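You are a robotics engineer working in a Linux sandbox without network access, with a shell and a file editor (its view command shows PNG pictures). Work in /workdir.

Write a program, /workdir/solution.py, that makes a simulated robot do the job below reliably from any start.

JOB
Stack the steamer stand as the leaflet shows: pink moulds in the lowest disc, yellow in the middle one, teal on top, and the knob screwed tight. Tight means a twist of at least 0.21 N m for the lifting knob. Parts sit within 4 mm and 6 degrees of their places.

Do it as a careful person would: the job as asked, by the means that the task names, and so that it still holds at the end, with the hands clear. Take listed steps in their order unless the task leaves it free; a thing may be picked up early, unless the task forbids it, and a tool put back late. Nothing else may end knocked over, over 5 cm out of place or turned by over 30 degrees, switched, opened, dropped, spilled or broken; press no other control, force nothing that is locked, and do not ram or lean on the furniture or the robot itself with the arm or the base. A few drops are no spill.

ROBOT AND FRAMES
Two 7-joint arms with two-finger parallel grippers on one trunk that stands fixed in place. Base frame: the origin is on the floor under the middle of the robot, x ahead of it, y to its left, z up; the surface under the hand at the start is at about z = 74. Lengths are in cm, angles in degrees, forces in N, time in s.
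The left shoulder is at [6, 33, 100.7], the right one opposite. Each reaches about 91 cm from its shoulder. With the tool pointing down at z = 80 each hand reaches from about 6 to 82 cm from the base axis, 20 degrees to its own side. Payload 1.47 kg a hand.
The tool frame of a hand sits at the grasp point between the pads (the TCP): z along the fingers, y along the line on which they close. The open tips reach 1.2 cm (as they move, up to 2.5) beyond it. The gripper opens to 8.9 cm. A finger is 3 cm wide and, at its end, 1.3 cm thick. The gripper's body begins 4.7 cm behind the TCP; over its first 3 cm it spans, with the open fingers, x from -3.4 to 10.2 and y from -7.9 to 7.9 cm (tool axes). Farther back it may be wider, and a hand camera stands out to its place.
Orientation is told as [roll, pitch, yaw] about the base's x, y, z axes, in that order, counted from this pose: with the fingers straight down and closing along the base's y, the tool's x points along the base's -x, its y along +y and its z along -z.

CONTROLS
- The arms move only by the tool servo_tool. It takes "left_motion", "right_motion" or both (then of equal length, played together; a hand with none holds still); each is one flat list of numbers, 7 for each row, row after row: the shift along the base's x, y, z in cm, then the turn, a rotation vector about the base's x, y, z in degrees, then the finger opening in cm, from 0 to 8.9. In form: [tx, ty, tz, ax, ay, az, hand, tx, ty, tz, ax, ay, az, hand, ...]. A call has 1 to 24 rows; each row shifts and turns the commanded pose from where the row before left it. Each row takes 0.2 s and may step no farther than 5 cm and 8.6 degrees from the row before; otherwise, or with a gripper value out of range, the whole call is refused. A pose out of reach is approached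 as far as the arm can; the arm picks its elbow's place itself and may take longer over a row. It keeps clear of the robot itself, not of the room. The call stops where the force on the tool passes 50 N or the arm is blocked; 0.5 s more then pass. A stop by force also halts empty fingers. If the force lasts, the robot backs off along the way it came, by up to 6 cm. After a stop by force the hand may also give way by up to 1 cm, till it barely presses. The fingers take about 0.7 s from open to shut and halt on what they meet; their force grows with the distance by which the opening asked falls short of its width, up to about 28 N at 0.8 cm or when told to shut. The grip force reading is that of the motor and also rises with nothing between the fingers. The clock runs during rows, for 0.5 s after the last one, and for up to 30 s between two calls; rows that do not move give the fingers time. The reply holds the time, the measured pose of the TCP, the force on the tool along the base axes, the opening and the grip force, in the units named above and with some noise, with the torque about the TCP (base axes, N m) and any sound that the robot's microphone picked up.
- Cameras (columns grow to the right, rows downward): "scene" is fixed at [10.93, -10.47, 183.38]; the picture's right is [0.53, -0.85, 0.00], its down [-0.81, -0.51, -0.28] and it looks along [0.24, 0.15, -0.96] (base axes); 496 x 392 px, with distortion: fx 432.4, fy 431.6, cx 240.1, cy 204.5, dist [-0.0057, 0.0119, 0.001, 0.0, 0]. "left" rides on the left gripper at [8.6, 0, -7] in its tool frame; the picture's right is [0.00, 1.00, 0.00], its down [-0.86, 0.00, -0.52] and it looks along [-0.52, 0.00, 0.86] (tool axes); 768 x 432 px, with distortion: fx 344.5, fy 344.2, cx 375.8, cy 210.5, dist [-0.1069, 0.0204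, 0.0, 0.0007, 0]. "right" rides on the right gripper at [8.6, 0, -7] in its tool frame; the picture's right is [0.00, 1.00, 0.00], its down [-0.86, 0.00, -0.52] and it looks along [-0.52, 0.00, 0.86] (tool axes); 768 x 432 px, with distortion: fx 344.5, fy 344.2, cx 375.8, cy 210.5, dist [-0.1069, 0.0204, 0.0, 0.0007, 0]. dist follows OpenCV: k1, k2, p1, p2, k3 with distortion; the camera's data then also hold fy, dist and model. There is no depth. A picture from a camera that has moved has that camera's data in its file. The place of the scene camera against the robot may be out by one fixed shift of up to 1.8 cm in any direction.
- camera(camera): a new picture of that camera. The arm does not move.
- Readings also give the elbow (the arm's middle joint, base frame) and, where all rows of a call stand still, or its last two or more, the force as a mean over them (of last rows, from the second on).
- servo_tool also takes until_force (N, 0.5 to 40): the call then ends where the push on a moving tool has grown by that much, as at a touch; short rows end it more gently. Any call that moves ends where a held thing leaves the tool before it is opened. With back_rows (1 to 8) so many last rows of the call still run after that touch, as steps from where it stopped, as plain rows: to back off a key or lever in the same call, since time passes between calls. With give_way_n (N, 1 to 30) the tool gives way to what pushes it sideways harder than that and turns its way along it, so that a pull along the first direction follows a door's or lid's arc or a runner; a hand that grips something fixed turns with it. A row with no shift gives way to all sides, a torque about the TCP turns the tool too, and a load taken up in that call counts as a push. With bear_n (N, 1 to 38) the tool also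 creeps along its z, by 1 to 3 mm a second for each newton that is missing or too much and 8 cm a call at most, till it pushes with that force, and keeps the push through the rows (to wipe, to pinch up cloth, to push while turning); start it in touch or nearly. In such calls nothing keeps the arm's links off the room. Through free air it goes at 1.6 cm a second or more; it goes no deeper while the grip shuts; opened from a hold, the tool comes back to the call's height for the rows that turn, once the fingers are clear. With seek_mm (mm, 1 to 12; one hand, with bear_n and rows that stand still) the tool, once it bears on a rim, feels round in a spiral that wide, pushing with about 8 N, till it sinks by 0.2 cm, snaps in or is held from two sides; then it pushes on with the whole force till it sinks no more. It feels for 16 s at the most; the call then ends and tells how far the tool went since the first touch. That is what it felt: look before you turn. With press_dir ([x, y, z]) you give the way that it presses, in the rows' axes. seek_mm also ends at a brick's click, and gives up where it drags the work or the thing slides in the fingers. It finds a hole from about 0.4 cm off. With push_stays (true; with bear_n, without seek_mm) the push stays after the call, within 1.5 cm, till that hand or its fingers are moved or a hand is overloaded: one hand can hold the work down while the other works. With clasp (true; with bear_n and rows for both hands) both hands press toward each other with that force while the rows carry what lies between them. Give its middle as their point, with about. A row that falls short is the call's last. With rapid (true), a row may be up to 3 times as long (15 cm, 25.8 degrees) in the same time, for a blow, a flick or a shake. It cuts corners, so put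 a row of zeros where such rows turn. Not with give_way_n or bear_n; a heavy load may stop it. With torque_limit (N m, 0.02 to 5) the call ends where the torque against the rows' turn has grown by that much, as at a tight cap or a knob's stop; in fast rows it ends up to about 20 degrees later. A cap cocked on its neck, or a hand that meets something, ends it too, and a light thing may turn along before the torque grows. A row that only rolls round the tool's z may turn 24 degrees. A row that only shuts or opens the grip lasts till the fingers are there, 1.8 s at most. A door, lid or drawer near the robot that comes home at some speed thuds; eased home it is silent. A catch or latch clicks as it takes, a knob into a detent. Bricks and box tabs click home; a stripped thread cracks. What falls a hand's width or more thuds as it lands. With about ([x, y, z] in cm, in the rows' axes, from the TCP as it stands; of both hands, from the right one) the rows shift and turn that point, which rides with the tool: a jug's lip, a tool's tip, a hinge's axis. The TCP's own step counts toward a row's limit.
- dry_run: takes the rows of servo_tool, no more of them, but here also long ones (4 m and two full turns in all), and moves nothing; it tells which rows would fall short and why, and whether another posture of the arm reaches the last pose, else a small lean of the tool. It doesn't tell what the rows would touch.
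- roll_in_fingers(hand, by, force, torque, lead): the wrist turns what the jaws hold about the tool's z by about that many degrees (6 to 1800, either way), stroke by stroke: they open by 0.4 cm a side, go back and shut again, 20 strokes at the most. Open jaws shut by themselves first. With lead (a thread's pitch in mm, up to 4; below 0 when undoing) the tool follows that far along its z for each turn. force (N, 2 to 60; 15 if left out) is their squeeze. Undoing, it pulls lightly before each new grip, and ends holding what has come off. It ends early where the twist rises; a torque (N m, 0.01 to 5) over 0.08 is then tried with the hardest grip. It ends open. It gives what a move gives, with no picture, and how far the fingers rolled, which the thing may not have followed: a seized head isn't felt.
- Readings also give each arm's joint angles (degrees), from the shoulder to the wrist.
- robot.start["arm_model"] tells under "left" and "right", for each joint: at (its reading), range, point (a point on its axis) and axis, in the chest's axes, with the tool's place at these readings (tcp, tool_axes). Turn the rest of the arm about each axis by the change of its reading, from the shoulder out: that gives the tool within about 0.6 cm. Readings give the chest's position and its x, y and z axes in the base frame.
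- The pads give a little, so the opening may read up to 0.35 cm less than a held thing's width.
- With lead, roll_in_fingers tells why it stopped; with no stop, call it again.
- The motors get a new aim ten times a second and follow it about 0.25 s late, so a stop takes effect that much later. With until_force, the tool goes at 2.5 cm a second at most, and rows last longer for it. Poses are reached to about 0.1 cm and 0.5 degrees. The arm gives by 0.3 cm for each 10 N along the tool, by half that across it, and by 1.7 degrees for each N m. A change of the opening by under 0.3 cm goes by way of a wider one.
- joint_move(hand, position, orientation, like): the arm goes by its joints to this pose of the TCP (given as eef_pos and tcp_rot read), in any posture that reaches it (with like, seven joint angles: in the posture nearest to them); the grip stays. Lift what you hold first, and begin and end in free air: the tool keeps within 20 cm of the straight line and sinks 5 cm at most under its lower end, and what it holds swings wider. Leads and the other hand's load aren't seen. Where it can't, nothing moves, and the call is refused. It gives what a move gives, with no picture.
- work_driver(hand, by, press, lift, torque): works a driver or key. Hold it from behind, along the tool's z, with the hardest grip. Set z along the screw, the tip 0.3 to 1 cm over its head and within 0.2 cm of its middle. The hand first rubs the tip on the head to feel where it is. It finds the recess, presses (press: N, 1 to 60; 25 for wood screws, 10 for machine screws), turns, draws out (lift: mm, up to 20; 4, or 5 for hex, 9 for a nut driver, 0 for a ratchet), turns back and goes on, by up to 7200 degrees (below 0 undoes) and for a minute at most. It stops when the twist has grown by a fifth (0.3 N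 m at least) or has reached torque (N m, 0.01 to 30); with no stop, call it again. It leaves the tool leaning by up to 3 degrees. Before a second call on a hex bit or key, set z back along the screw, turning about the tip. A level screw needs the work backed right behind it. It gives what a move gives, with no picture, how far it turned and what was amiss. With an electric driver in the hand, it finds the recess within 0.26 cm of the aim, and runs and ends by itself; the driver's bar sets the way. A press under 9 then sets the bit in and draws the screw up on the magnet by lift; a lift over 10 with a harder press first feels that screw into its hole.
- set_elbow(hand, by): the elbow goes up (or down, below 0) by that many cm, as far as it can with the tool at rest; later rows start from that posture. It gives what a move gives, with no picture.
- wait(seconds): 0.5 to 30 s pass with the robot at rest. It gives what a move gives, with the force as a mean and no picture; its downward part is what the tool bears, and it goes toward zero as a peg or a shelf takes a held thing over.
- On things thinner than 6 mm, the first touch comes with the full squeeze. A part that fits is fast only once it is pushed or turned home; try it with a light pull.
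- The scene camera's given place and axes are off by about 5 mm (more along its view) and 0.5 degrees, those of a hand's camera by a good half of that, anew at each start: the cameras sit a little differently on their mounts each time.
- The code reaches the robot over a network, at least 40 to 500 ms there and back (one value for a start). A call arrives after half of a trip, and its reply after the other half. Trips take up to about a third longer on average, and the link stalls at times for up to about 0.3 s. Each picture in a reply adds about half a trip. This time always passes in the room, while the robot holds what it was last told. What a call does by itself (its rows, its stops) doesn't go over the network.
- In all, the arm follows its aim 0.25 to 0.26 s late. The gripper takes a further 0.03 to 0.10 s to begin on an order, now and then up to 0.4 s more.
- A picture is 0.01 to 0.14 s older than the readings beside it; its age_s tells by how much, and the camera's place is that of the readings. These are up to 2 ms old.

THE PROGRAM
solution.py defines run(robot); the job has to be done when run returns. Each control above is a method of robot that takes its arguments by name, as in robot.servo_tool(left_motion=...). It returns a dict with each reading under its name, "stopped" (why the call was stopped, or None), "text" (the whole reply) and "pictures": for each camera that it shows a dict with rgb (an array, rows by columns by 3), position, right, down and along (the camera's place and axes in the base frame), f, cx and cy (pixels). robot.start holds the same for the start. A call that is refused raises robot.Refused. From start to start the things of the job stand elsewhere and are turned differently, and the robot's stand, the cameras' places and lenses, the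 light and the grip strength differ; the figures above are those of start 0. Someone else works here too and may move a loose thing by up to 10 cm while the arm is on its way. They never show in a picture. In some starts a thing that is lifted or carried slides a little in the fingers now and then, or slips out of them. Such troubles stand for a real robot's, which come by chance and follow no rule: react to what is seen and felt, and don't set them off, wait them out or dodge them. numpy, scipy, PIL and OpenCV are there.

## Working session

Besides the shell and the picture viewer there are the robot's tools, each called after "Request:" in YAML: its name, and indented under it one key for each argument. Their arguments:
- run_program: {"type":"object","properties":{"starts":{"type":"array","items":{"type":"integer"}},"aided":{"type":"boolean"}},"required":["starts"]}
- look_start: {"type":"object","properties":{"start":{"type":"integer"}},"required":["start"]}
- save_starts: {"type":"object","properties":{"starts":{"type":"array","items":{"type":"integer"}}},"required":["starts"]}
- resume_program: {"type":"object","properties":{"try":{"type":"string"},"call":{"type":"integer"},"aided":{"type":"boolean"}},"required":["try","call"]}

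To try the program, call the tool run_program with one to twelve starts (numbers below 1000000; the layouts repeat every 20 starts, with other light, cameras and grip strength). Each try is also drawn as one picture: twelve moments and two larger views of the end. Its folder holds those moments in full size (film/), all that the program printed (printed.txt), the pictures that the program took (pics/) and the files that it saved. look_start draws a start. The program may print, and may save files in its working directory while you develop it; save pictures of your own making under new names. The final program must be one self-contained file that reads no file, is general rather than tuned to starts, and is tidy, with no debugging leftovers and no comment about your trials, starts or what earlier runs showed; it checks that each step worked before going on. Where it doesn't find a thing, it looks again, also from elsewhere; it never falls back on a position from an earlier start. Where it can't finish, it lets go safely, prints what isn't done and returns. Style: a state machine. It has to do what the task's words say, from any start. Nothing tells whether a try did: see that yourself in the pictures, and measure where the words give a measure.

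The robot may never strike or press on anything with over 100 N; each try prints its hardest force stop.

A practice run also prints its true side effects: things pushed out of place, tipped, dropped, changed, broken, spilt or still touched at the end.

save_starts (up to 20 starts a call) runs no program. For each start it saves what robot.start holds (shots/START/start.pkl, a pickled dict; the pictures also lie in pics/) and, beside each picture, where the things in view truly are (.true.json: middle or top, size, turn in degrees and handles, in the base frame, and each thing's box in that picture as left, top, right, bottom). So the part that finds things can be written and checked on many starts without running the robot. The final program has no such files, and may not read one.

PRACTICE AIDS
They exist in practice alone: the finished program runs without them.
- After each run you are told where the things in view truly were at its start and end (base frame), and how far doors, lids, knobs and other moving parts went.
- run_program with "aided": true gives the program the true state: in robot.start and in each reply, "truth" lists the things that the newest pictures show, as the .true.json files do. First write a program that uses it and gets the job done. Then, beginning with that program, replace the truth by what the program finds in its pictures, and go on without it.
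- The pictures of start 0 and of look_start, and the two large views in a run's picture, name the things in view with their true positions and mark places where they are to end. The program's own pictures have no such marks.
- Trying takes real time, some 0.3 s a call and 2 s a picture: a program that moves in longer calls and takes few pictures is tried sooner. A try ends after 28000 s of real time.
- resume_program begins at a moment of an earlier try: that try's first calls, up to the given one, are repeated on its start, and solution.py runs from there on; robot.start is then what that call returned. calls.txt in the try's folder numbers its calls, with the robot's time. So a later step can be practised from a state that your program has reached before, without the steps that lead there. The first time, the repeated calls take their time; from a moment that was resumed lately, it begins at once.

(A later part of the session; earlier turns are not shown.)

View /workdir/dev/v.png

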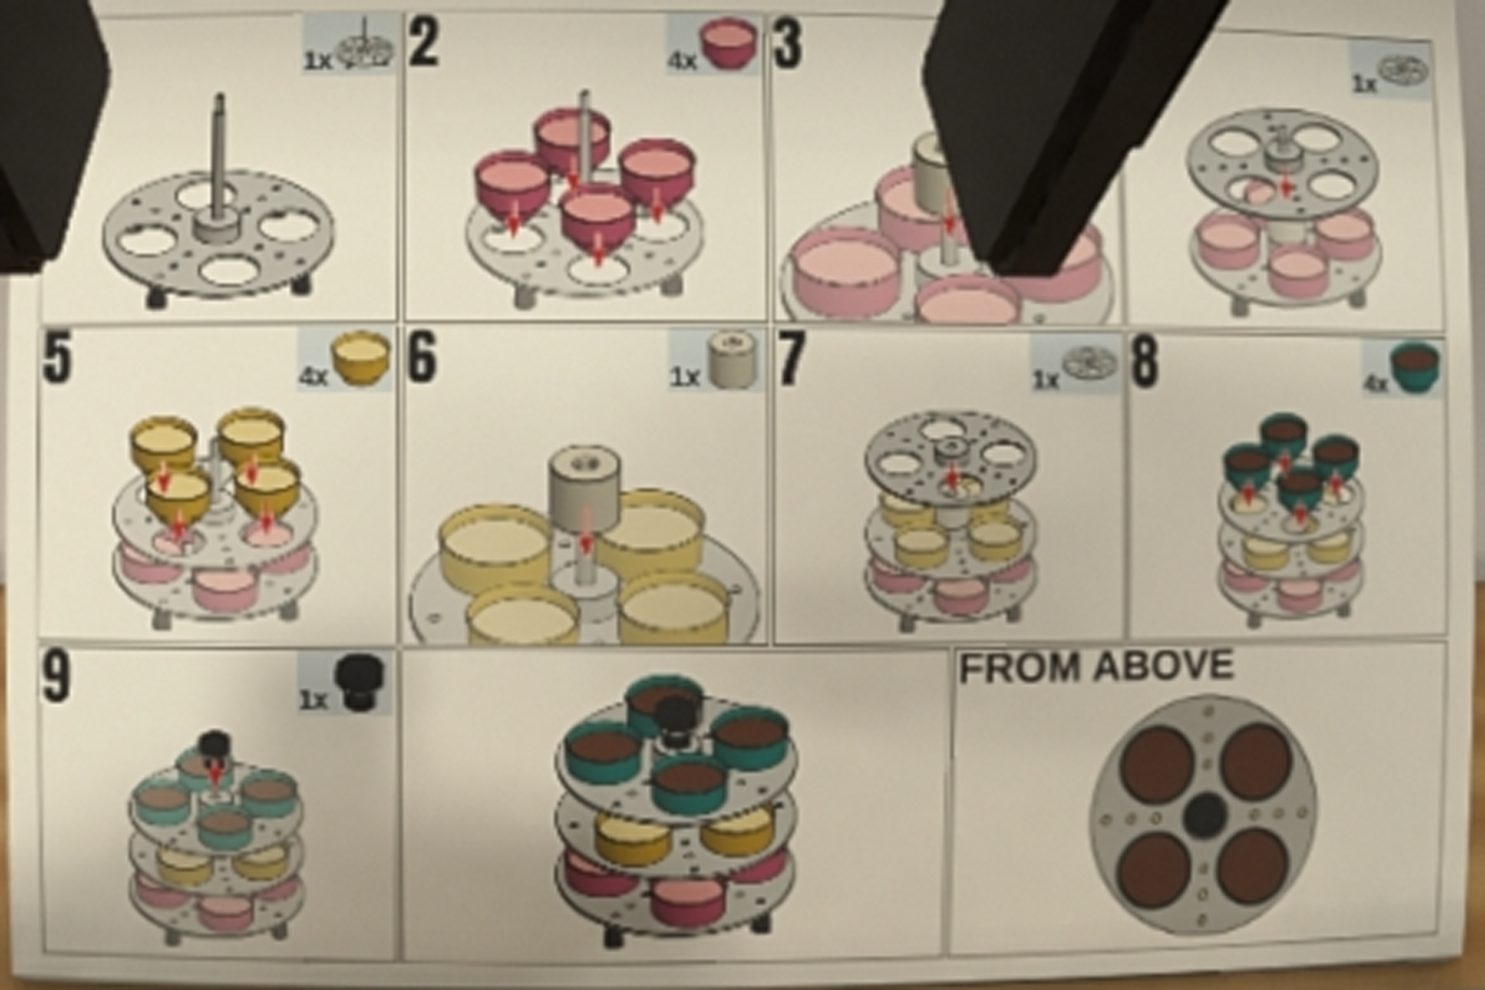

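View /workdir/dev/v2.png

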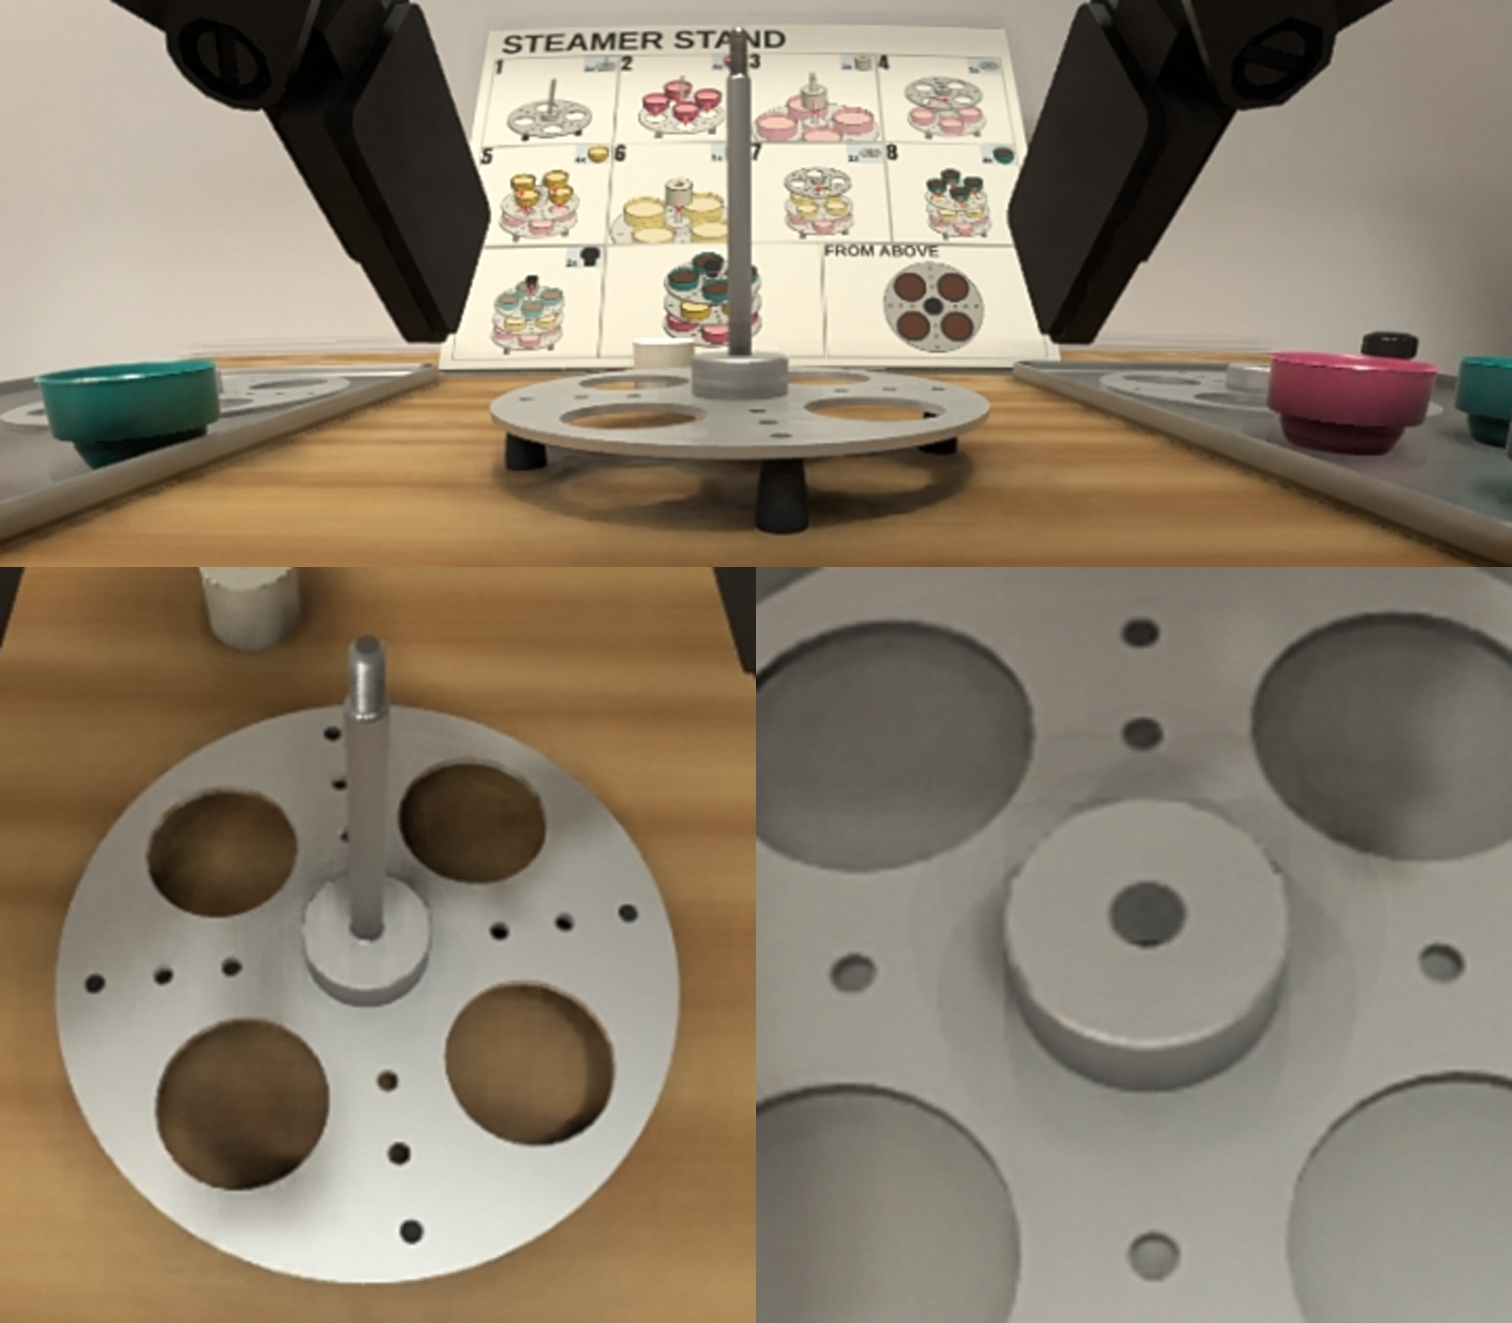

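```bash
cd /workdir
cat > dev/lib0.py <<'E'
import numpy as np, cv2, pickle, math, time
from scipy.spatial.transform import Rotation as Rot
R0=np.diag([-1.,1,-1])
def rpy(a): return Rot.from_euler('xyz',a,degrees=True)
class Rig:
    def __init__(s,robot):
        s.r=robot; s.last=robot.start; s.n=0
        s.open={h:min(8.9,robot.start[h+'_opening']) for h in('left','right')}
        s.p={h:s.pos(h) for h in s.open}; s.a={h:np.array(s.last[h+'_tcp_rot'],float) for h in s.open}
    def pos(s,h): return np.array(s.last[h+'_eef_pos'],float)
    def rot(s,h): return rpy(s.last[h+'_tcp_rot'])
    def call(s,name,**kw):
        s.last=getattr(s.r,name)(**kw); return s.last
    def show(s,h,tag=''):
        L=s.last
        print(tag,'t',L['time'],h,L[h+'_eef_pos'],L[h+'_tcp_rot'],'F',L[h+'_force'],'T',L[h+'_wrist_torque'],'o',L[h+'_opening'],'g',L[h+'_gripper_force'],'j',L[h+'_joint angles'],'stop',L['stopped'])
    def extra(s):
        print('   >>',' | '.join(l for l in s.last['text'].split('\n') if not l.startswith(('left_','right_','chest','time','truth'))))
    def sync(s,h):
        s.p[h]=s.pos(h); a=np.array(s.last[h+'_tcp_rot'],float); a[2]+=360*round((s.a[h][2]-a[2])/360); s.a[h]=a
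    def move(s,h,p=None,a=None,o=None,step=3.0,rest=1,**kw):
        p0=s.p[h]; a0=s.a[h]
        p=p0 if p is None else np.array(p,float); a=a0 if a is None else np.array(a,float)
        if o is not None: s.open[h]=o
        n=int(max(1,math.ceil(1.57*np.linalg.norm(p-p0)/step),math.ceil(1.57*np.linalg.norm(a-a0)/8)))
        u=(1-np.cos(np.pi*np.arange(n+1)/n))/2
        rows=[]
        for i in range(n):
            v=np.degrees((rpy(a0+(a-a0)*u[i+1])*rpy(a0+(a-a0)*u[i]).inv()).as_rotvec())
            rows.append([float(x) for x in list((p-p0)*(u[i+1]-u[i]))+list(v)+[s.open[h]]])
        rows+=[[0.]*6+[s.open[h]]]*rest
        s.p[h]=p; s.a[h]=a
        for i in range(0,len(rows),24):
            s.call('servo_tool',**{h+'_motion':sum(rows[i:i+24],[])},**kw)
            if s.last['stopped']: s.sync(h); break
        s.show(h,'move %s %s'%(np.round(p,2),np.round(a,1))); return s.last
    def wait(s,h,t=0.5):
        s.call('wait',seconds=t); s.show(h,'   wait')
    def pic(s,c,name):
        r=s.r.camera(camera=c); p=dict(r['pictures'][c]); p['reply']={k:v for k,v in r.items() if k!='pictures'}
        pickle.dump(p,open(name+'.pkl','wb')); return p
    def truth(s,name):
        return [t for t in s.r.start['truth'] if name in t['name']]
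E
cat dev/lib0.py > solution.py; cat >> solution.py <<'E'
def run(robot):
    g=Rig(robot); t0=time.time()
    print(str(robot.start['truth'])[:300])
    c=np.array([41.5,1.6])
    g.move('right',[45,-40,100]); g.wait('right'); g.wait('right'); g.wait('right')
    for i,y in enumerate([0,60,120,180,240,300]):
        d=-np.array([math.cos(math.radians(y)),math.sin(math.radians(y))])
        g.move('left',[*(c+d*3),93],[0,0,y]); g.wait('left'); g.pic('left','L%d'%i)
    g.move('left',[*c,103],[0,0,180]); g.wait('left');g.pic('left','L6')
    g.move('left',[*c,103],[0,0,0]); g.wait('left');g.pic('left','L7')
    g.move('left',[45,40,100]); g.wait('left');g.pic('left','L8')
    for i,y in enumerate([0,-90,-180,-270]):
        d=-np.array([math.cos(math.radians(y)),math.sin(math.radians(y))])
        g.move('right',[*(c+d*3),93],[0,0,y]); g.wait('right'); g.pic('right','R%d'%i)
    g.move('right',[50,-20,95],[0,0,-90]); 
    g.move('right',[61,-43,84],[0,0,-90]); g.wait('right'); g.pic('right','K0')
    g.move('right',[61,-43,84],[0,0,0]); g.wait('right'); g.pic('right','K1')
    g.move('right',[57,-43,80],[0,-30,-10]); g.wait('right'); g.pic('right','K2')
    g.move('right',[57,-43,90],[0,0,0]);
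    g.move('right',[34.6,-48.8,83],[0,0,-30]); g.wait('right'); g.pic('right','S0')
    for o in [8,7,6,5.3,4,3.3,2,0]:
        g.move('right',o=o); g.pic('right','F%d'%(o*10))
    g.move('right',[50,-55,80],[0,0,-30])
    for o in [0,3.3,5.3,6.5,8.9]:
        g.move('right',[50,-55,78],o=o)
        g.move('right',[50,-55,74],step=0.3,until_force=3); g.extra(); g.wait('right'); g.wait('right')
        g.move('right',[50,-55,78]); 
    print('real',time.time()-t0)
E
```

```text
(no output)
```

Request:
run_program:
  starts: [0]
  aided: true

```text
start 0: the program ran to its end; ended at 157 s after 102 calls; force stops 0; side effects: none; picture: runs/003_start0/film.png
truly, at the start (base frame, cm): steamer stand middle [41.5, 1.6, 81.0], turned -172.0 degrees; pink cake mould middle [32.6, 42.6, 76.0], turned -89.0 degrees; pink cake mould middle [40.9, 34.2, 76.0], turned -89.0 degrees; pink cake mould middle [33.3, -38.1, 76.0], turned -90.0 degrees; pink cake mould middle [41.5, -20.9, 76.0], turned -90.0 degrees; spacer sleeve middle [55.7, 5.7, 75.5], turned 166.0 degrees; steamer disc middle [53.5, 31.6, 75.2], turned -89.0 degrees; yellow cake mould middle [32.9, 25.4, 76.0], turned -89.0 degrees; yellow cake mould middle [40.8, 42.8, 76.0], turned -89.0 degrees; yellow cake mould middle [33.3, -29.5, 76.0], turned -90.0 degrees; yellow cake mould middle [41.5, -38.1, 76.0], turned -90.0 degrees; spacer sleeve middle [34.6, -48.8, 75.5], turned -134.0 degrees; steamer disc middle [54.0, -26.7, 75.2], turned -90.0 degrees; teal cake mould middle [32.2, 33.3, 76.0], turned -162.0 degrees; teal cake mould middle [39.8, 22.5, 76.0], turned 89.0 degrees; teal cake mould middle [33.0, -22.3, 76.0], turned -19.0 degrees
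truly, at the end (base frame, cm): steamer stand middle [41.5, 1.6, 81.0], turned -172.0 degrees; pink cake mould middle [32.6, 42.6, 76.0], turned -89.0 degrees; pink cake mould middle [40.9, 34.2, 76.0], turned -89.0 degrees; pink cake mould middle [33.3, -38.1, 76.0], turned -90.0 degrees; pink cake mould middle [41.5, -20.9, 76.0], turned -90.0 degrees; spacer sleeve middle [55.7, 5.7, 75.5], turned 166.0 degrees; steamer disc middle [53.5, 31.6, 75.2], turned -89.0 degrees; yellow cake mould middle [32.9, 25.4, 76.0], turned -89.0 degrees; yellow cake mould middle [40.8, 42.8, 76.0], turned -89.0 degrees; yellow cake mould middle [33.3, -29.5, 76.0], turned -90.0 degrees; yellow cake mould middle [41.5, -38.1, 76.0], turned -90.0 degrees; spacer sleeve middle [34.6, -48.8, 75.5], turned -134.0 degrees; steamer disc middle [54.0, -26.7, 75.2], turned -90.0 degrees; teal cake mould middle [32.2, 33.3, 76.0], turned -162.0 degrees; teal cake mould middle [39.8, 22.5, 76.0], turned 89.0 degrees; teal cake mould middle [33.0, -22.3, 76.0], turned -19.0 degrees
0.0, -30.0] F [-1.1, 0.0, 1.0] T [-0.01, 0.0, 0.02] o 6.47 g 0.1 j [97.8, -43.0, -121.6, 120.0, -51.8, 47.4, -141.6] stop stopped in row 12 (right hand): the force on the tool changed by as much as was asked; the commanded pose now lies on the row's line, as far along as the tool got
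   >> right joints allow a turn about the tool's z of: [350.0, -40.0] | stopped in row 12 (right hand): the force on the tool changed by as much as was asked; the commanded pose now lies on the row's line, as far along as the tool got
   wait t 146.4 right [50.06, -54.86, 76.0] [0.1, -0.1, -30.0] F [0.3, -0.2, 0.8] T [0.02, 0.01, 0.01] o 6.47 g 0.1 j [97.8, -43.0, -121.6, 120.0, -51.8, 47.4, -141.6] stop None
   wait t 147.5 right [50.06, -54.86, 76.0] [0.1, 0.0, -30.0] F [0.3, -0.8, 1.1] T [-0.01, 0.02, -0.03] o 6.47 g 0.1 j [97.8, -43.0, -121.6, 120.0, -51.8, 47.4, -141.6] stop None
move [ 50. -55.  78.] [  0.2   0.  -30. ] t 148.6 right [49.92, -55.19, 77.96] [0.1, -0.1, -30.0] F [-0.2, 0.2, 0.6] T [0.02, -0.03, 0.01] o 6.47 g 0.0 j [95.3, -41.2, -118.6, 120.1, -49.6, 49.3, -143.2] stop None
move [ 50. -55.  78.] [  0.2   0.  -30. ] t 149.8 right [49.92, -55.18, 77.95] [0.1, -0.1, -30.0] F [0.4, -0.1, 0.3] T [-0.01, 0.01, 0.02] o 8.9 g 0.0 j [95.3, -41.2, -118.6, 120.1, -49.6, 49.3, -143.2] stop None
move [ 50. -55.  74.] [  0.2   0.  -30. ] t 153.3 right [50.12, -55.1, 75.21] [0.2, 0.0, -30.0] F [-0.5, 0.4, -0.3] T [0.02, 0.0, 0.0] o 8.9 g 0.1 j [98.1, -44.5, -122.2, 119.4, -53.5, 47.4, -141.0] stop stopped in row 15 (right hand): the force on the tool changed by as much as was asked; the commanded pose now lies on the row's line, as far along as the tool got
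   >> right joints allow a turn about the tool's z of: [350.0, -40.0] | stopped in row 15 (right hand): the force on the tool changed by as much as was asked; the commanded pose now lies on the row's line, as far along as the tool got
   wait t 154.4 right [50.12, -55.09, 75.22] [0.1, -0.1, -30.0] F [-1.2, -0.3, 0.1] T [0.03, -0.01, 0.0] o 8.9 g 0.1 j [98.1, -44.5, -122.2, 119.4, -53.5, 47.4, -140.9] stop None
   wait t 155.4 right [50.12, -55.09, 75.22] [0.1, -0.1, -30.0] F [1.3, -0.6, 0.2] T [0.01, -0.01, -0.01] o 8.9 g 0.2 j [98.1, -44.5, -122.2, 119.4, -53.5, 47.4, -140.9] stop None
move [ 50. -55.  78.] [  0.2   0.  -30. ] t 156.6 right [49.99, -55.05, 78.0] [0.1, -0.1, -30.0] F [0.3, 0.1, -0.1] T [-0.02, 0.0, 0.01] o 8.9 g 0.2 j [95.0, -41.8, -117.9, 120.0, -50.3, 49.9, -142.6] stop None
real 186.24763941764832
```

```bash
cd /workdir; cat runs/003_start0/printed.txt | sed 's/ T \[[^]]*\]//' | cut -c1-230
```

```text
[{'name': 'steamer stand', 'centre': [41.5, 1.6, 81.0], 'size': [16.5, 16.5, 13.9], 'yaw': -172.0, 'tilt': 0, 'foot_top_z': [74.0, 87.9]}, {'name': 'pink cake mould', 'centre': [32.6, 42.6, 76.0], 'size': [5.3, 5.3, 3.2], 'yaw': -
move [ 45. -40. 100.] [ 0.  -0.1  0. ] t 3.0 right [44.96, -39.95, 100.05] [0.0, -0.1, 0.0] F [0.9, 0.0, -0.4] o 8.88 g 0.1 j [69.2, -42.9, -61.7, 124.7, -37.4, 81.2, -157.8] stop None
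   wait t 4.1 right [44.96, -39.93, 100.04] [0.0, -0.1, 0.0] F [-1.3, 0.0, -0.5] o 8.88 g 0.0 j [69.2, -42.9, -61.7, 124.8, -37.4, 81.2, -157.8] stop None
   wait t 5.1 right [44.96, -39.93, 100.04] [0.0, -0.1, 0.0] F [1.0, 1.3, 0.6] o 8.88 g 0.0 j [69.2, -42.9, -61.7, 124.8, -37.4, 81.2, -157.8] stop None
   wait t 6.2 right [44.96, -39.93, 100.04] [0.0, -0.1, 0.0] F [0.0, -0.2, 0.1] o 8.88 g 0.0 j [69.2, -42.9, -61.7, 124.8, -37.4, 81.2, -157.8] stop None
move [38.5  1.6 93. ] [0. 0. 0.] t 9.0 left [38.55, 1.47, 92.91] [0.0, 0.0, 0.0] F [-0.3, -0.2, -0.2] o 8.89 g 0.0 j [56.1, -0.7, -12.0, 124.3, -0.2, 56.5, -135.8] stop None
   wait t 10.0 left [38.55, 1.48, 92.92] [0.0, 0.0, 0.0] F [0.8, -0.7, 0.3] o 8.89 g 0.1 j [56.1, -0.8, -12.0, 124.3, -0.2, 56.5, -135.8] stop None
move [40. -1. 93.] [ 0.  0. 60.] t 13.3 left [40.04, -0.95, 93.09] [0.2, 0.0, 59.9] F [0.4, -0.8, -0.1] o 8.89 g 0.0 j [55.5, 4.4, -10.9, 117.9, 1.1, 57.9, -76.0] stop None
   wait t 14.3 left [40.04, -0.95, 93.09] [0.2, 0.0, 59.9] F [0.9, 0.3, -0.1] o 8.89 g 0.1 j [55.5, 4.4, -10.9, 117.9, 1.1, 57.9, -76.0] stop None
move [43. -1. 93.] [  0.   0. 120.] t 17.6 left [42.99, -1.07, 92.97] [0.2, 0.0, 120.0] F [-0.4, 0.1, 0.0] o 8.89 g 0.1 j [55.2, 8.6, -13.3, 113.1, 2.5, 58.7, -19.2] stop None
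   wait t 18.6 left [42.99, -1.07, 92.99] [0.2, 0.0, 120.0] F [-0.7, -0.9, -0.5] o 8.89 g 0.0 j [55.2, 8.6, -13.2, 113.1, 2.5, 58.7, -19.2] stop None
move [44.5  1.6 93. ] [  0.   0. 180.] t 21.9 left [44.68, 1.62, 93.08] [0.0, -0.3, 179.8] F [0.3, -0.1, -0.3] o 8.89 g 0.0 j [62.1, 8.3, -24.1, 113.9, 4.1, 58.9, 35.8] stop None
   wait t 22.9 left [44.66, 1.62, 93.06] [-0.1, -0.3, 179.8] F [-0.1, 0.0, 0.2] o 8.89 g 0.0 j [62.1, 8.3, -24.1, 113.9, 4.1, 58.9, 35.8] stop None
move [43.   4.2 93. ] [  0.   0. 240.] t 26.2 left [42.98, 4.21, 92.99] [0.2, 0.1, -120.1] F [0.4, 0.1, 0.4] o 8.89 g 0.0 j [63.1, 2.2, -25.4, 121.1, 0.9, 56.8, 97.1] stop None
   wait t 27.2 left [42.98, 4.21, 92.98] [0.2, 0.1, -120.1] F [0.1, -1.3, -0.1] o 8.89 g 0.1 j [63.1, 2.2, -25.4, 121.1, 0.9, 56.8, 97.1] stop None
move [40.   4.2 93. ] [  0.   0. 300.] t 30.5 left [40.02, 4.25, 93.08] [0.2, 0.0, -60.2] F [-0.1, 0.0, -0.5] o 8.89 g 0.0 j [62.5, -2.5, -22.0, 125.8, -1.3, 56.4, 161.1] stop None
   wait t 31.6 left [40.02, 4.25, 93.08] [0.2, 0.0, -60.2] F [0.0, 0.6, 0.2] o 8.89 g 0.2 j [62.5, -2.5, -22.0, 125.8, -1.3, 56.4, 161.0] stop None
move [ 41.5   1.6 103. ] [  0.   0. 180.] t 37.8 left [41.62, 1.59, 103.02] [0.0, 0.1, -179.9] F [0.4, 0.1, 0.1] o 8.89 g 0.2 j [61.1, -0.9, -19.6, 107.5, -0.3, 73.3, 41.8] stop None
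   wait t 38.8 left [41.62, 1.59, 103.02] [0.0, 0.1, -179.9] F [0.9, -0.2, 0.4] o 8.89 g 0.1 j [61.1, -0.9, -19.6, 107.5, -0.3, 73.3, 41.8] stop None
move [ 41.5   1.6 103. ] [0. 0. 0.] t 47.4 left [41.49, 1.61, 102.97] [-0.1, 0.2, 0.3] F [-0.4, 0.5, -0.1] o 8.89 g 0.1 j [57.1, -1.0, -15.5, 107.7, -0.1, 73.4, -138.1] stop None
   wait t 48.5 left [41.49, 1.61, 102.97] [-0.1, 0.2, 0.3] F [0.3, -0.8, -0.3] o 8.89 g 0.0 j [57.1, -1.0, -15.5, 107.7, -0.1, 73.4, -138.1] stop None
move [ 45.  40. 100.] [0. 0. 0.] t 53.5 left [44.98, 40.02, 99.97] [-0.1, 0.2, 0.3] F [-0.4, 0.3, 0.1] o 8.89 g 0.1 j [43.5, -23.2, -46.9, 126.6, -17.6, 70.8, -174.6] stop None
   wait t 54.6 left [44.97, 40.0, 99.97] [-0.1, 0.2, 0.3] F [-0.2, -0.3, -0.8] o 8.89 g 0.0 j [43.5, -23.2, -46.9, 126.6, -17.6, 70.8, -174.6] stop None
move [38.5  1.6 93. ] [0. 0. 0.] t 60.0 right [38.63, 1.49, 92.98] [0.0, -0.1, 0.0] F [0.7, -1.3, -0.5] o 8.88 g 0.0 j [100.4, 5.5, -55.1, 119.5, 5.3, 57.4, -137.4] stop None
   wait t 61.1 right [38.62, 1.49, 92.99] [0.0, -0.1, 0.0] F [0.2, 0.3, 1.2] o 8.88 g 0.0 j [100.4, 5.5, -55.1, 119.5, 5.3, 57.4, -137.4] stop None
move [41.5  4.6 93. ] [  0.   0. -90.] t 65.6 right [41.47, 4.58, 93.03] [-0.1, -0.1, -90.1] F [0.3, -0.2, 1.3] o 8.88 g 0.0 j [105.1, 23.6, -66.2, 108.7, 24.1, 63.6, -60.3] stop None
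   wait t 66.6 right [41.47, 4.58, 93.02] [-0.1, -0.1, -90.1] F [0.1, -0.3, -1.0] o 8.88 g 0.2 j [105.1, 23.6, -66.2, 108.7, 24.1, 63.6, -60.3] stop None
move [44.5  1.6 93. ] [   0.    0. -180.] t 71.0 right [44.4, 1.64, 93.0] [-0.1, 0.1, -179.9] F [-0.7, 0.1, -0.7] o 8.88 g 0.0 j [108.5, 38.9, -81.6, 107.3, 41.0, 71.3, 13.7] stop None
   wait t 72.1 right [44.4, 1.63, 93.0] [-0.1, 0.1, -179.9] F [0.0, 0.4, 0.0] o 8.88 g 0.0 j [108.5, 38.8, -81.6, 107.3, 41.0, 71.3, 13.7] stop None
move [41.5 -1.4 93. ] [   0.    0. -270.] t 76.6 right [41.59, -1.5, 93.0] [-0.3, 0.1, 90.2] F [0.7, 0.5, -0.1] o 8.88 g 0.1 j [117.9, 53.9, -97.5, 115.3, 54.1, 80.7, 93.0] stop None
   wait t 77.6 right [41.58, -1.49, 93.01] [-0.3, 0.1, 90.2] F [0.8, 1.5, 1.2] o 8.88 g 0.2 j [118.0, 53.9, -97.5, 115.3, 54.1, 80.7, 93.0] stop None
move [ 50. -20.  95.] [  0.   0. -90.] t 86.2 right [49.86, -20.03, 95.06] [-0.1, 0.2, -90.3] F [0.3, -0.1, 0.4] o 8.88 g 0.0 j [116.3, 6.5, -101.9, 121.1, 7.6, 60.6, -79.2] stop None
move [ 61. -43.  84.] [  0.   0. -90.] t 90.0 right [61.01, -42.93, 83.94] [0.0, 0.0, -90.1] F [0.2, -0.9, -0.8] o 8.88 g 0.1 j [125.9, -37.1, -128.1, 103.6, -34.6, 56.7, -77.7] stop None
   wait t 91.0 right [61.01, -42.93, 83.96] [0.0, -0.1, -90.1] F [-0.9, 0.3, 0.3] o 8.88 g 0.0 j [125.9, -37.1, -128.1, 103.6, -34.6, 56.7, -77.7] stop None
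move [ 61. -43.  84.] [0. 0. 0.] t 95.5 right [60.89, -42.92, 84.04] [-0.2, 0.0, -0.1] F [0.2, 0.1, 0.4] o 8.88 g 0.1 j [117.2, -47.0, -114.2, 102.4, -48.2, 64.0, -160.0] stop None
   wait t 96.5 right [60.89, -42.93, 84.04] [-0.2, 0.1, -0.1] F [0.2, -0.4, -0.5] o 8.88 g 0.1 j [117.2, -47.0, -114.2, 102.4, -48.2, 64.0, -160.0] stop None
move [ 57. -43.  80.] [  0. -30. -10.] t 98.8 right [57.04, -42.96, 80.04] [0.0, -29.9, -10.1] F [-0.1, -0.1, 0.0] o 8.88 g 0.0 j [108.6, -31.8, -126.5, 130.7, -94.6, 15.7, -108.4] stop None
   wait t 99.8 right [57.02, -42.96, 80.04] [0.0, -29.9, -10.1] F [0.3, 0.4, -0.2] o 8.88 g 0.1 j [108.5, -31.8, -126.5, 130.7, -94.6, 15.8, -108.5] stop None
move [ 57. -43.  90.] [0. 0. 0.] t 102.1 right [56.91, -43.05, 90.06] [0.0, -0.1, 0.0] F [-0.7, -0.3, 0.6] o 8.88 g 0.0 j [105.3, -36.8, -104.6, 109.6, -39.6, 65.6, -164.0] stop None
move [ 34.6 -48.8  83. ] [  0.   0. -30.] t 105.5 right [34.46, -48.53, 83.02] [-0.3, 0.0, -30.0] F [0.0, 0.2, 0.7] o 8.88 g 0.1 j [37.6, -34.6, -69.4, 154.0, -44.9, 49.5, -145.0] stop None
   wait t 106.5 right [34.46, -48.53, 83.02] [-0.3, 0.0, -30.0] F [-0.5, 0.2, -0.8] o 8.88 g 0.1 j [37.6, -34.6, -69.4, 153.9, -44.8, 49.5, -145.0] stop None
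move [ 34.6 -48.8  83. ] [  0.   0. -30.] t 107.8 right [34.47, -48.53, 83.02] [-0.3, 0.0, -30.0] F [-0.2, -0.1, 0.5] o 7.99 g 0.0 j [37.6, -34.6, -69.4, 153.9, -44.8, 49.5, -145.0] stop None
move [ 34.6 -48.8  83. ] [  0.   0. -30.] t 109.0 right [34.47, -48.53, 83.02] [-0.3, 0.0, -30.0] F [-0.4, -0.7, 0.1] o 6.99 g 0.0 j [37.6, -34.6, -69.4, 153.9, -44.8, 49.5, -145.0] stop None
move [ 34.6 -48.8  83. ] [  0.   0. -30.] t 110.4 right [34.47, -48.53, 83.02] [-0.3, 0.0, -30.0] F [0.8, 0.4, -0.3] o 5.98 g 0.1 j [37.6, -34.6, -69.4, 153.9, -44.8, 49.5, -145.0] stop None
move [ 34.6 -48.8  83. ] [  0.   0. -30.] t 111.7 right [34.47, -48.53, 83.02] [-0.3, 0.0, -30.0] F [-0.3, -0.9, 0.1] o 5.28 g 0.1 j [37.6, -34.6, -69.4, 153.9, -44.8, 49.5, -145.0] stop None
move [ 34.6 -48.8  83. ] [  0.   0. -30.] t 112.9 right [34.47, -48.53, 83.02] [-0.3, 0.0, -30.0] F [-0.2, 0.5, 0.0] o 3.99 g 0.1 j [37.6, -34.6, -69.4, 153.9, -44.8, 49.5, -145.0] stop None
move [ 34.6 -48.8  83. ] [  0.   0. -30.] t 114.2 right [34.47, -48.53, 83.02] [-0.3, 0.0, -30.0] F [0.0, -1.2, 0.8] o 3.27 g 0.0 j [37.6, -34.6, -69.4, 153.9, -44.8, 49.5, -145.0] stop None
move [ 34.6 -48.8  83. ] [  0.   0. -30.] t 115.4 right [34.47, -48.53, 83.02] [-0.3, 0.0, -30.0] F [-0.1, -0.7, 0.0] o 2.01 g 0.1 j [37.6, -34.6, -69.4, 153.9, -44.8, 49.5, -145.0] stop None
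move [ 34.6 -48.8  83. ] [  0.   0. -30.] t 117.1 right [34.47, -48.53, 83.02] [-0.3, 0.0, -30.0] F [0.9, 0.2, -0.2] o 0.03 g 22.5 j [37.6, -34.6, -69.4, 153.9, -44.8, 49.5, -145.0] stop None
move [ 50. -55.  80.] [  0.   0. -30.] t 119.7 right [49.9, -54.92, 79.91] [0.1, 0.0, -30.0] F [0.7, -0.3, -0.2] o 0.03 g 22.9 j [94.2, -38.1, -116.8, 120.5, -45.6, 50.2, -145.2] stop None
move [ 50. -55.  78.] [  0.   0. -30.] t 120.9 right [49.93, -55.04, 77.99] [0.1, 0.0, -30.0] F [-0.4, 1.1, -0.1] o 0.03 g 22.9 j [96.1, -40.2, -119.4, 120.4, -48.4, 48.6, -143.8] stop None
move [ 50. -55.  74.] [  0.   0. -30.] t 123.7 right [49.93, -54.94, 76.42] [0.1, 0.0, -30.0] F [-0.1, -0.7, -0.2] o 0.03 g 22.9 j [98.3, -41.2, -122.4, 120.3, -49.7, 46.7, -142.9] stop stopped in row 11 (right hand): the force on
   >> right joints allow a turn about the tool's z of: [350.0, -40.0] | stopped in row 11 (right hand): the force on the tool changed by as much as was asked; the commanded pose now lies on the row's line, as far along as the tool
   wait t 124.7 right [49.92, -54.93, 76.43] [0.1, 0.0, -30.0] F [0.4, 0.9, 0.1] o 0.03 g 22.4 j [98.3, -41.2, -122.4, 120.4, -49.7, 46.7, -142.9] stop None
   wait t 125.8 right [49.93, -54.94, 76.43] [0.1, 0.0, -30.0] F [-0.8, -0.2, -0.1] o 0.03 g 22.4 j [98.3, -41.2, -122.4, 120.4, -49.7, 46.7, -142.9] stop None
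move [ 50. -55.  78.] [  0.1   0.  -30. ] t 126.7 right [49.96, -55.03, 77.98] [0.1, -0.1, -30.0] F [0.1, 0.6, 1.2] o 0.03 g 23.0 j [96.5, -39.8, -119.9, 120.4, -47.9, 48.3, -144.0] stop None
move [ 50. -55.  78.] [  0.1   0.  -30. ] t 128.1 right [49.96, -55.03, 77.98] [0.1, -0.1, -30.0] F [-0.2, -0.4, -0.1] o 3.28 g 0.1 j [96.5, -39.8, -119.9, 120.4, -47.9, 48.3, -144.0] stop None
move [ 50. -55.  74.] [  0.1   0.  -30. ] t 130.8 right [49.96, -55.09, 76.46] [0.1, 0.0, -30.0] F [0.2, -0.1, 1.0] o 3.28 g 0.0 j [97.9, -41.7, -121.9, 120.1, -50.1, 47.2, -142.9] stop stopped in row 11 (right hand): the force on
   >> right joints allow a turn about the tool's z of: [350.0, -40.0] | stopped in row 11 (right hand): the force on the tool changed by as much as was asked; the commanded pose now lies on the row's line, as far along as the tool
   wait t 131.8 right [49.97, -55.08, 76.46] [0.1, 0.0, -30.0] F [0.1, -0.4, 0.1] o 3.28 g 0.1 j [97.9, -41.6, -121.9, 120.1, -50.1, 47.1, -142.8] stop None
   wait t 132.9 right [49.97, -55.08, 76.46] [0.1, 0.0, -30.0] F [0.3, -0.3, 0.1] o 3.28 g 0.1 j [97.9, -41.6, -121.9, 120.1, -50.1, 47.1, -142.8] stop None
move [ 50. -55.  78.] [  0.1   0.  -30. ] t 133.9 right [50.11, -54.93, 78.05] [0.1, -0.1, -30.0] F [0.5, 0.3, -1.2] o 3.28 g 0.1 j [96.3, -40.2, -119.5, 120.2, -48.3, 48.7, -143.6] stop None
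move [ 50. -55.  78.] [  0.1   0.  -30. ] t 135.2 right [50.11, -54.93, 78.04] [0.1, -0.1, -30.0] F [-0.4, -0.4, -0.4] o 5.26 g 0.1 j [96.4, -40.2, -119.5, 120.2, -48.3, 48.7, -143.7] stop None
move [ 50. -55.  74.] [  0.1   0.  -30. ] t 138.1 right [49.97, -54.97, 76.22] [0.2, 0.0, -30.0] F [-0.5, -0.4, 0.6] o 5.26 g 0.1 j [97.7, -42.3, -121.7, 120.1, -50.9, 47.2, -142.3] stop stopped in row 12 (right hand): the force o
   >> right joints allow a turn about the tool's z of: [350.0, -40.0] | stopped in row 12 (right hand): the force on the tool changed by as much as was asked; the commanded pose now lies on the row's line, as far along as the tool
   wait t 139.2 right [50.06, -54.9, 76.21] [0.1, 0.0, -30.0] F [1.0, 0.3, 1.0] o 5.26 g 0.3 j [97.9, -42.3, -121.8, 120.0, -51.0, 47.3, -142.1] stop None
   wait t 140.2 right [50.06, -54.91, 76.21] [0.1, -0.1, -30.0] F [-0.2, 0.1, -0.3] o 5.26 g 0.1 j [97.9, -42.3, -121.8, 120.0, -51.0, 47.3, -142.1] stop None
move [ 50. -55.  78.] [  0.2   0.  -30. ] t 141.2 right [50.03, -54.9, 77.85] [0.1, -0.1, -30.0] F [-0.2, -0.2, 0.0] o 5.26 g 0.0 j [96.1, -40.8, -119.2, 120.3, -49.1, 48.8, -143.1] stop None
move [ 50. -55.  78.] [  0.2   0.  -30. ] t 142.3 right [50.03, -54.89, 77.85] [0.1, -0.1, -30.0] F [-1.4, 0.5, -0.5] o 6.47 g 0.0 j [96.1, -40.8, -119.2, 120.3, -49.1, 48.8, -143.1] stop None
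move [ 50. -55.  74.] [  0.2   0.  -30. ] t 145.4 right [50.06, -54.87, 76.0] [0.2, 0.0, -30.0] F [-1.1, 0.0, 1.0] o 6.47 g 0.1 j [97.8, -43.0, -121.6, 120.0, -51.8, 47.4, -141.6] stop stopped in row 12 (right hand): the force on 
   >> right joints allow a turn about the tool's z of: [350.0, -40.0] | stopped in row 12 (right hand): the force on the tool changed by as much as was asked; the commanded pose now lies on the row's line, as far along as the tool
   wait t 146.4 right [50.06, -54.86, 76.0] [0.1, -0.1, -30.0] F [0.3, -0.2, 0.8] o 6.47 g 0.1 j [97.8, -43.0, -121.6, 120.0, -51.8, 47.4, -141.6] stop None
   wait t 147.5 right [50.06, -54.86, 76.0] [0.1, 0.0, -30.0] F [0.3, -0.8, 1.1] o 6.47 g 0.1 j [97.8, -43.0, -121.6, 120.0, -51.8, 47.4, -141.6] stop None
move [ 50. -55.  78.] [  0.2   0.  -30. ] t 148.6 right [49.92, -55.19, 77.96] [0.1, -0.1, -30.0] F [-0.2, 0.2, 0.6] o 6.47 g 0.0 j [95.3, -41.2, -118.6, 120.1, -49.6, 49.3, -143.2] stop None
move [ 50. -55.  78.] [  0.2   0.  -30. ] t 149.8 right [49.92, -55.18, 77.95] [0.1, -0.1, -30.0] F [0.4, -0.1, 0.3] o 8.9 g 0.0 j [95.3, -41.2, -118.6, 120.1, -49.6, 49.3, -143.2] stop None
move [ 50. -55.  74.] [  0.2   0.  -30. ] t 153.3 right [50.12, -55.1, 75.21] [0.2, 0.0, -30.0] F [-0.5, 0.4, -0.3] o 8.9 g 0.1 j [98.1, -44.5, -122.2, 119.4, -53.5, 47.4, -141.0] stop stopped in row 15 (right hand): the force on 
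   >> right joints allow a turn about the tool's z of: [350.0, -40.0] | stopped in row 15 (right hand): the force on the tool changed by as much as was asked; the commanded pose now lies on the row's line, as far along as the tool
   wait t 154.4 right [50.12, -55.09, 75.22] [0.1, -0.1, -30.0] F [-1.2, -0.3, 0.1] o 8.9 g 0.1 j [98.1, -44.5, -122.2, 119.4, -53.5, 47.4, -140.9] stop None
   wait t 155.4 right [50.12, -55.09, 75.22] [0.1, -0.1, -30.0] F [1.3, -0.6, 0.2] o 8.9 g 0.2 j [98.1, -44.5, -122.2, 119.4, -53.5, 47.4, -140.9] stop None
move [ 50. -55.  78.] [  0.2   0.  -30. ] t 156.6 right [49.99, -55.05, 78.0] [0.1, -0.1, -30.0] F [0.3, 0.1, -0.1] o 8.9 g 0.2 j [95.0, -41.8, -117.9, 120.0, -50.3, 49.9, -142.6] stop None
real 186.24763941764832
```

```bash
cd /workdir
cat > dev/u.py <<'E'
import cv2,numpy as np,pickle,glob,json
def load(f): return pickle.load(open(f,'rb'))
def bgr(p): return np.ascontiguousarray(p['rgb'][...,::-1])
def zoom(im,k): return cv2.resize(im,None,fx=k,fy=k,interpolation=cv2.INTER_CUBIC)
def sheet(ims,n,f='dev/v.png'):
    h=max(i.shape[0] for i in ims); w=max(i.shape[1] for i in ims)
    ims=[i if i.ndim==3 else cv2.cvtColor(i,cv2.COLOR_GRAY2BGR) for i in ims]
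    ims=[cv2.copyMakeBorder(i,0,h-i.shape[0],0,w-i.shape[1],0) for i in ims]
    while len(ims)%n: ims.append(np.zeros_like(ims[0]))
    cv2.imwrite(f,np.vstack([np.hstack(ims[i:i+n]) for i in range(0,len(ims),n)]))
E
python3 -c "
from dev.u import *
d='runs/003_start0/'
sheet([bgr(load(d+n+'.pkl'))[::-1,::-1] for n in ['K0','K2','S0','F53','F33','L3']],2)
"
```

```text
(no output)
```

View /workdir/dev/v.png

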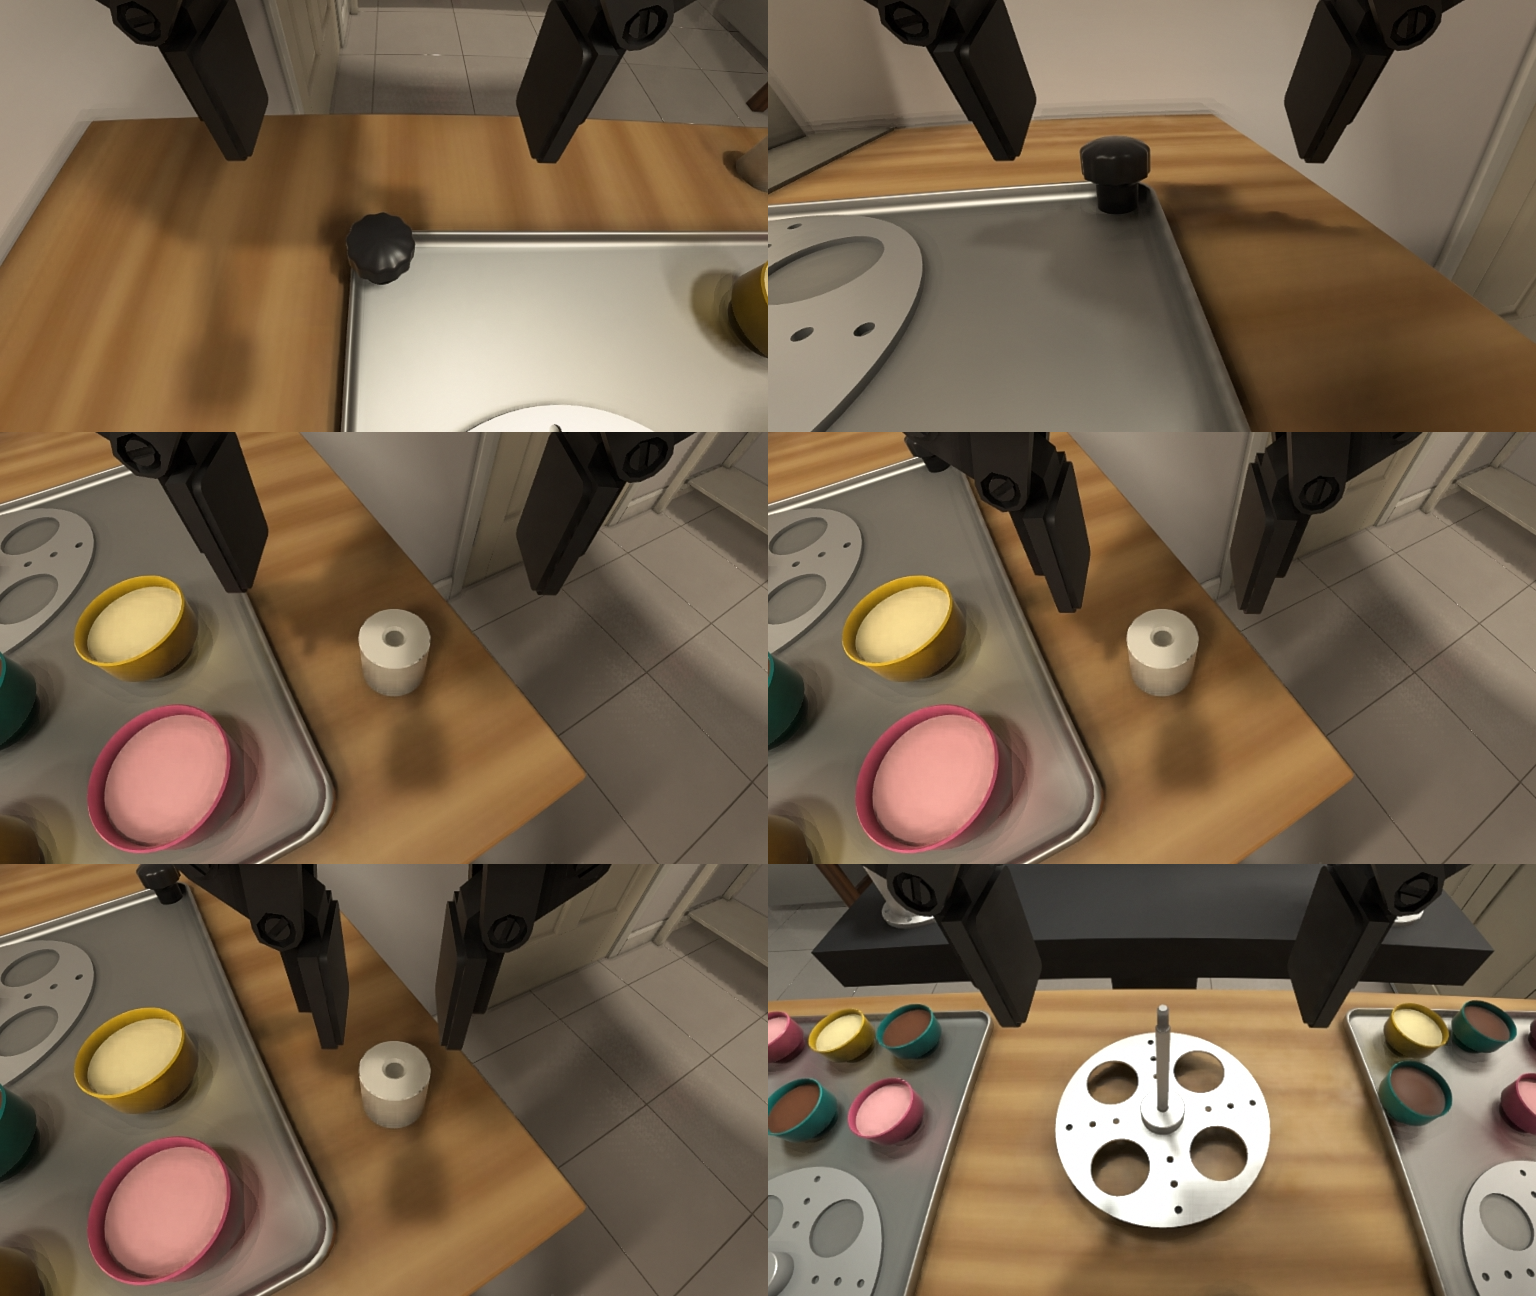

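```bash
cd /workdir; cat > dev/vis0.py <<'E'
import numpy as np, cv2, math
from scipy.spatial.transform import Rotation as Rot
from scipy.optimize import least_squares
from scipy.ndimage import map_coordinates
class View:
    def __init__(s,p,mount=np.zeros(6)):
        s.rgb=np.asarray(p['rgb']); s.R0=np.array([p['right'],p['down'],p['along']],float)
        u,_,v=np.linalg.svd(s.R0); s.R0=u@v
        s.C0=np.array(p['position'],float); s.f=np.array([p['f'],p.get('fy',p['f'])]); s.c=np.array([p['cx'],p['cy']]); s.k=np.array(p['dist'],float)
        s.img=cv2.GaussianBlur(s.rgb.astype(np.float32),(0,0),0.7); s.set(mount)
    def set(s,m):
        s.C=s.C0+s.R0.T@m[:3]; s.R=Rot.from_rotvec(np.radians(m[3:6])).as_matrix()@s.R0
        s.df=m[6:] if len(m)>6 else np.zeros(3)
    def project(s,P):
        q=(np.asarray(P)-s.C)@s.R.T; x=q[...,0]/q[...,2]; y=q[...,1]/q[...,2]; r=x*x+y*y; k1,k2,p1,p2,k3=s.k
        g=1+r*(k1+r*(k2+r*k3))
        return np.stack([x*g+2*p1*x*y+p2*(r+2*x*x),y*g+p1*(r+2*y*y)+2*p2*x*y],-1)*(s.f+s.df[0])+s.c+s.df[1:3]
    def ray(s,px):
        K=np.array([[s.f[0],0,s.c[0]],[0,s.f[1],s.c[1]],[0,0,1]])
        u=cv2.undistortPointsIter(np.asarray(px,float).reshape(-1,1,2),K,s.k,None,None,(3,30,1e-7)).reshape(-1,2)
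        return np.c_[u,np.ones(len(u))]@s.R
    def onz(s,px,z):
        d=s.ray(px); return s.C+d*((z-s.C[2])/d[:,2:3])
    def top(s,c,z,half,res):
        t=np.arange(-half,half+1e-6,1/res); X,Y=np.meshgrid(c[0]+t,c[1]+t)
        p=s.project(np.stack([X,Y,np.full_like(X,z)],-1)).astype(np.float32)
        return cv2.remap(s.rgb,p[...,0],p[...,1],cv2.INTER_CUBIC)
    def edges(s,px,n,reach):
        t=np.arange(-reach-1,reach+1.01,0.5); q=(px[:,None]+t[None,:,None]*n[:,None]).astype(np.float32)
        pr=cv2.remap(s.img,q[...,0],q[...,1],cv2.INTER_CUBIC,borderMode=cv2.BORDER_REPLICATE)
        g=np.linalg.norm(pr[:,2:]-pr[:,:-2],axis=-1); t=t[1:-1]
        i=g[:,1:-1].argmax(1)+1; a=np.arange(len(px)); l,m,r=g[a,i-1],g[a,i],g[a,i+1]
        ok=(m>=l)&(m>=r); o=t[i]+0.25*(l-r)/np.minimum(l-2*m+r,-1e-6)*ok
        return px+o[:,None]*n, m*ok
def circ(c,r,z,a): return np.stack([c[0]+r*np.cos(a),c[1]+r*np.sin(a),np.full_like(a,z)],-1)
E
cat > dev/b.py <<'E'
from u import *; from vis0 import *
d='runs/003_start0/'
V=[View(load(d+n+'.pkl')) for n in ['L0','L1','L2','L3','L4','L5','R0','R1']]
sheet([v.top([41.5,1.6],76.3,9,20)[...,::-1] for v in V],4)
E
python3 dev/b.py
```

```text
(no output)
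```

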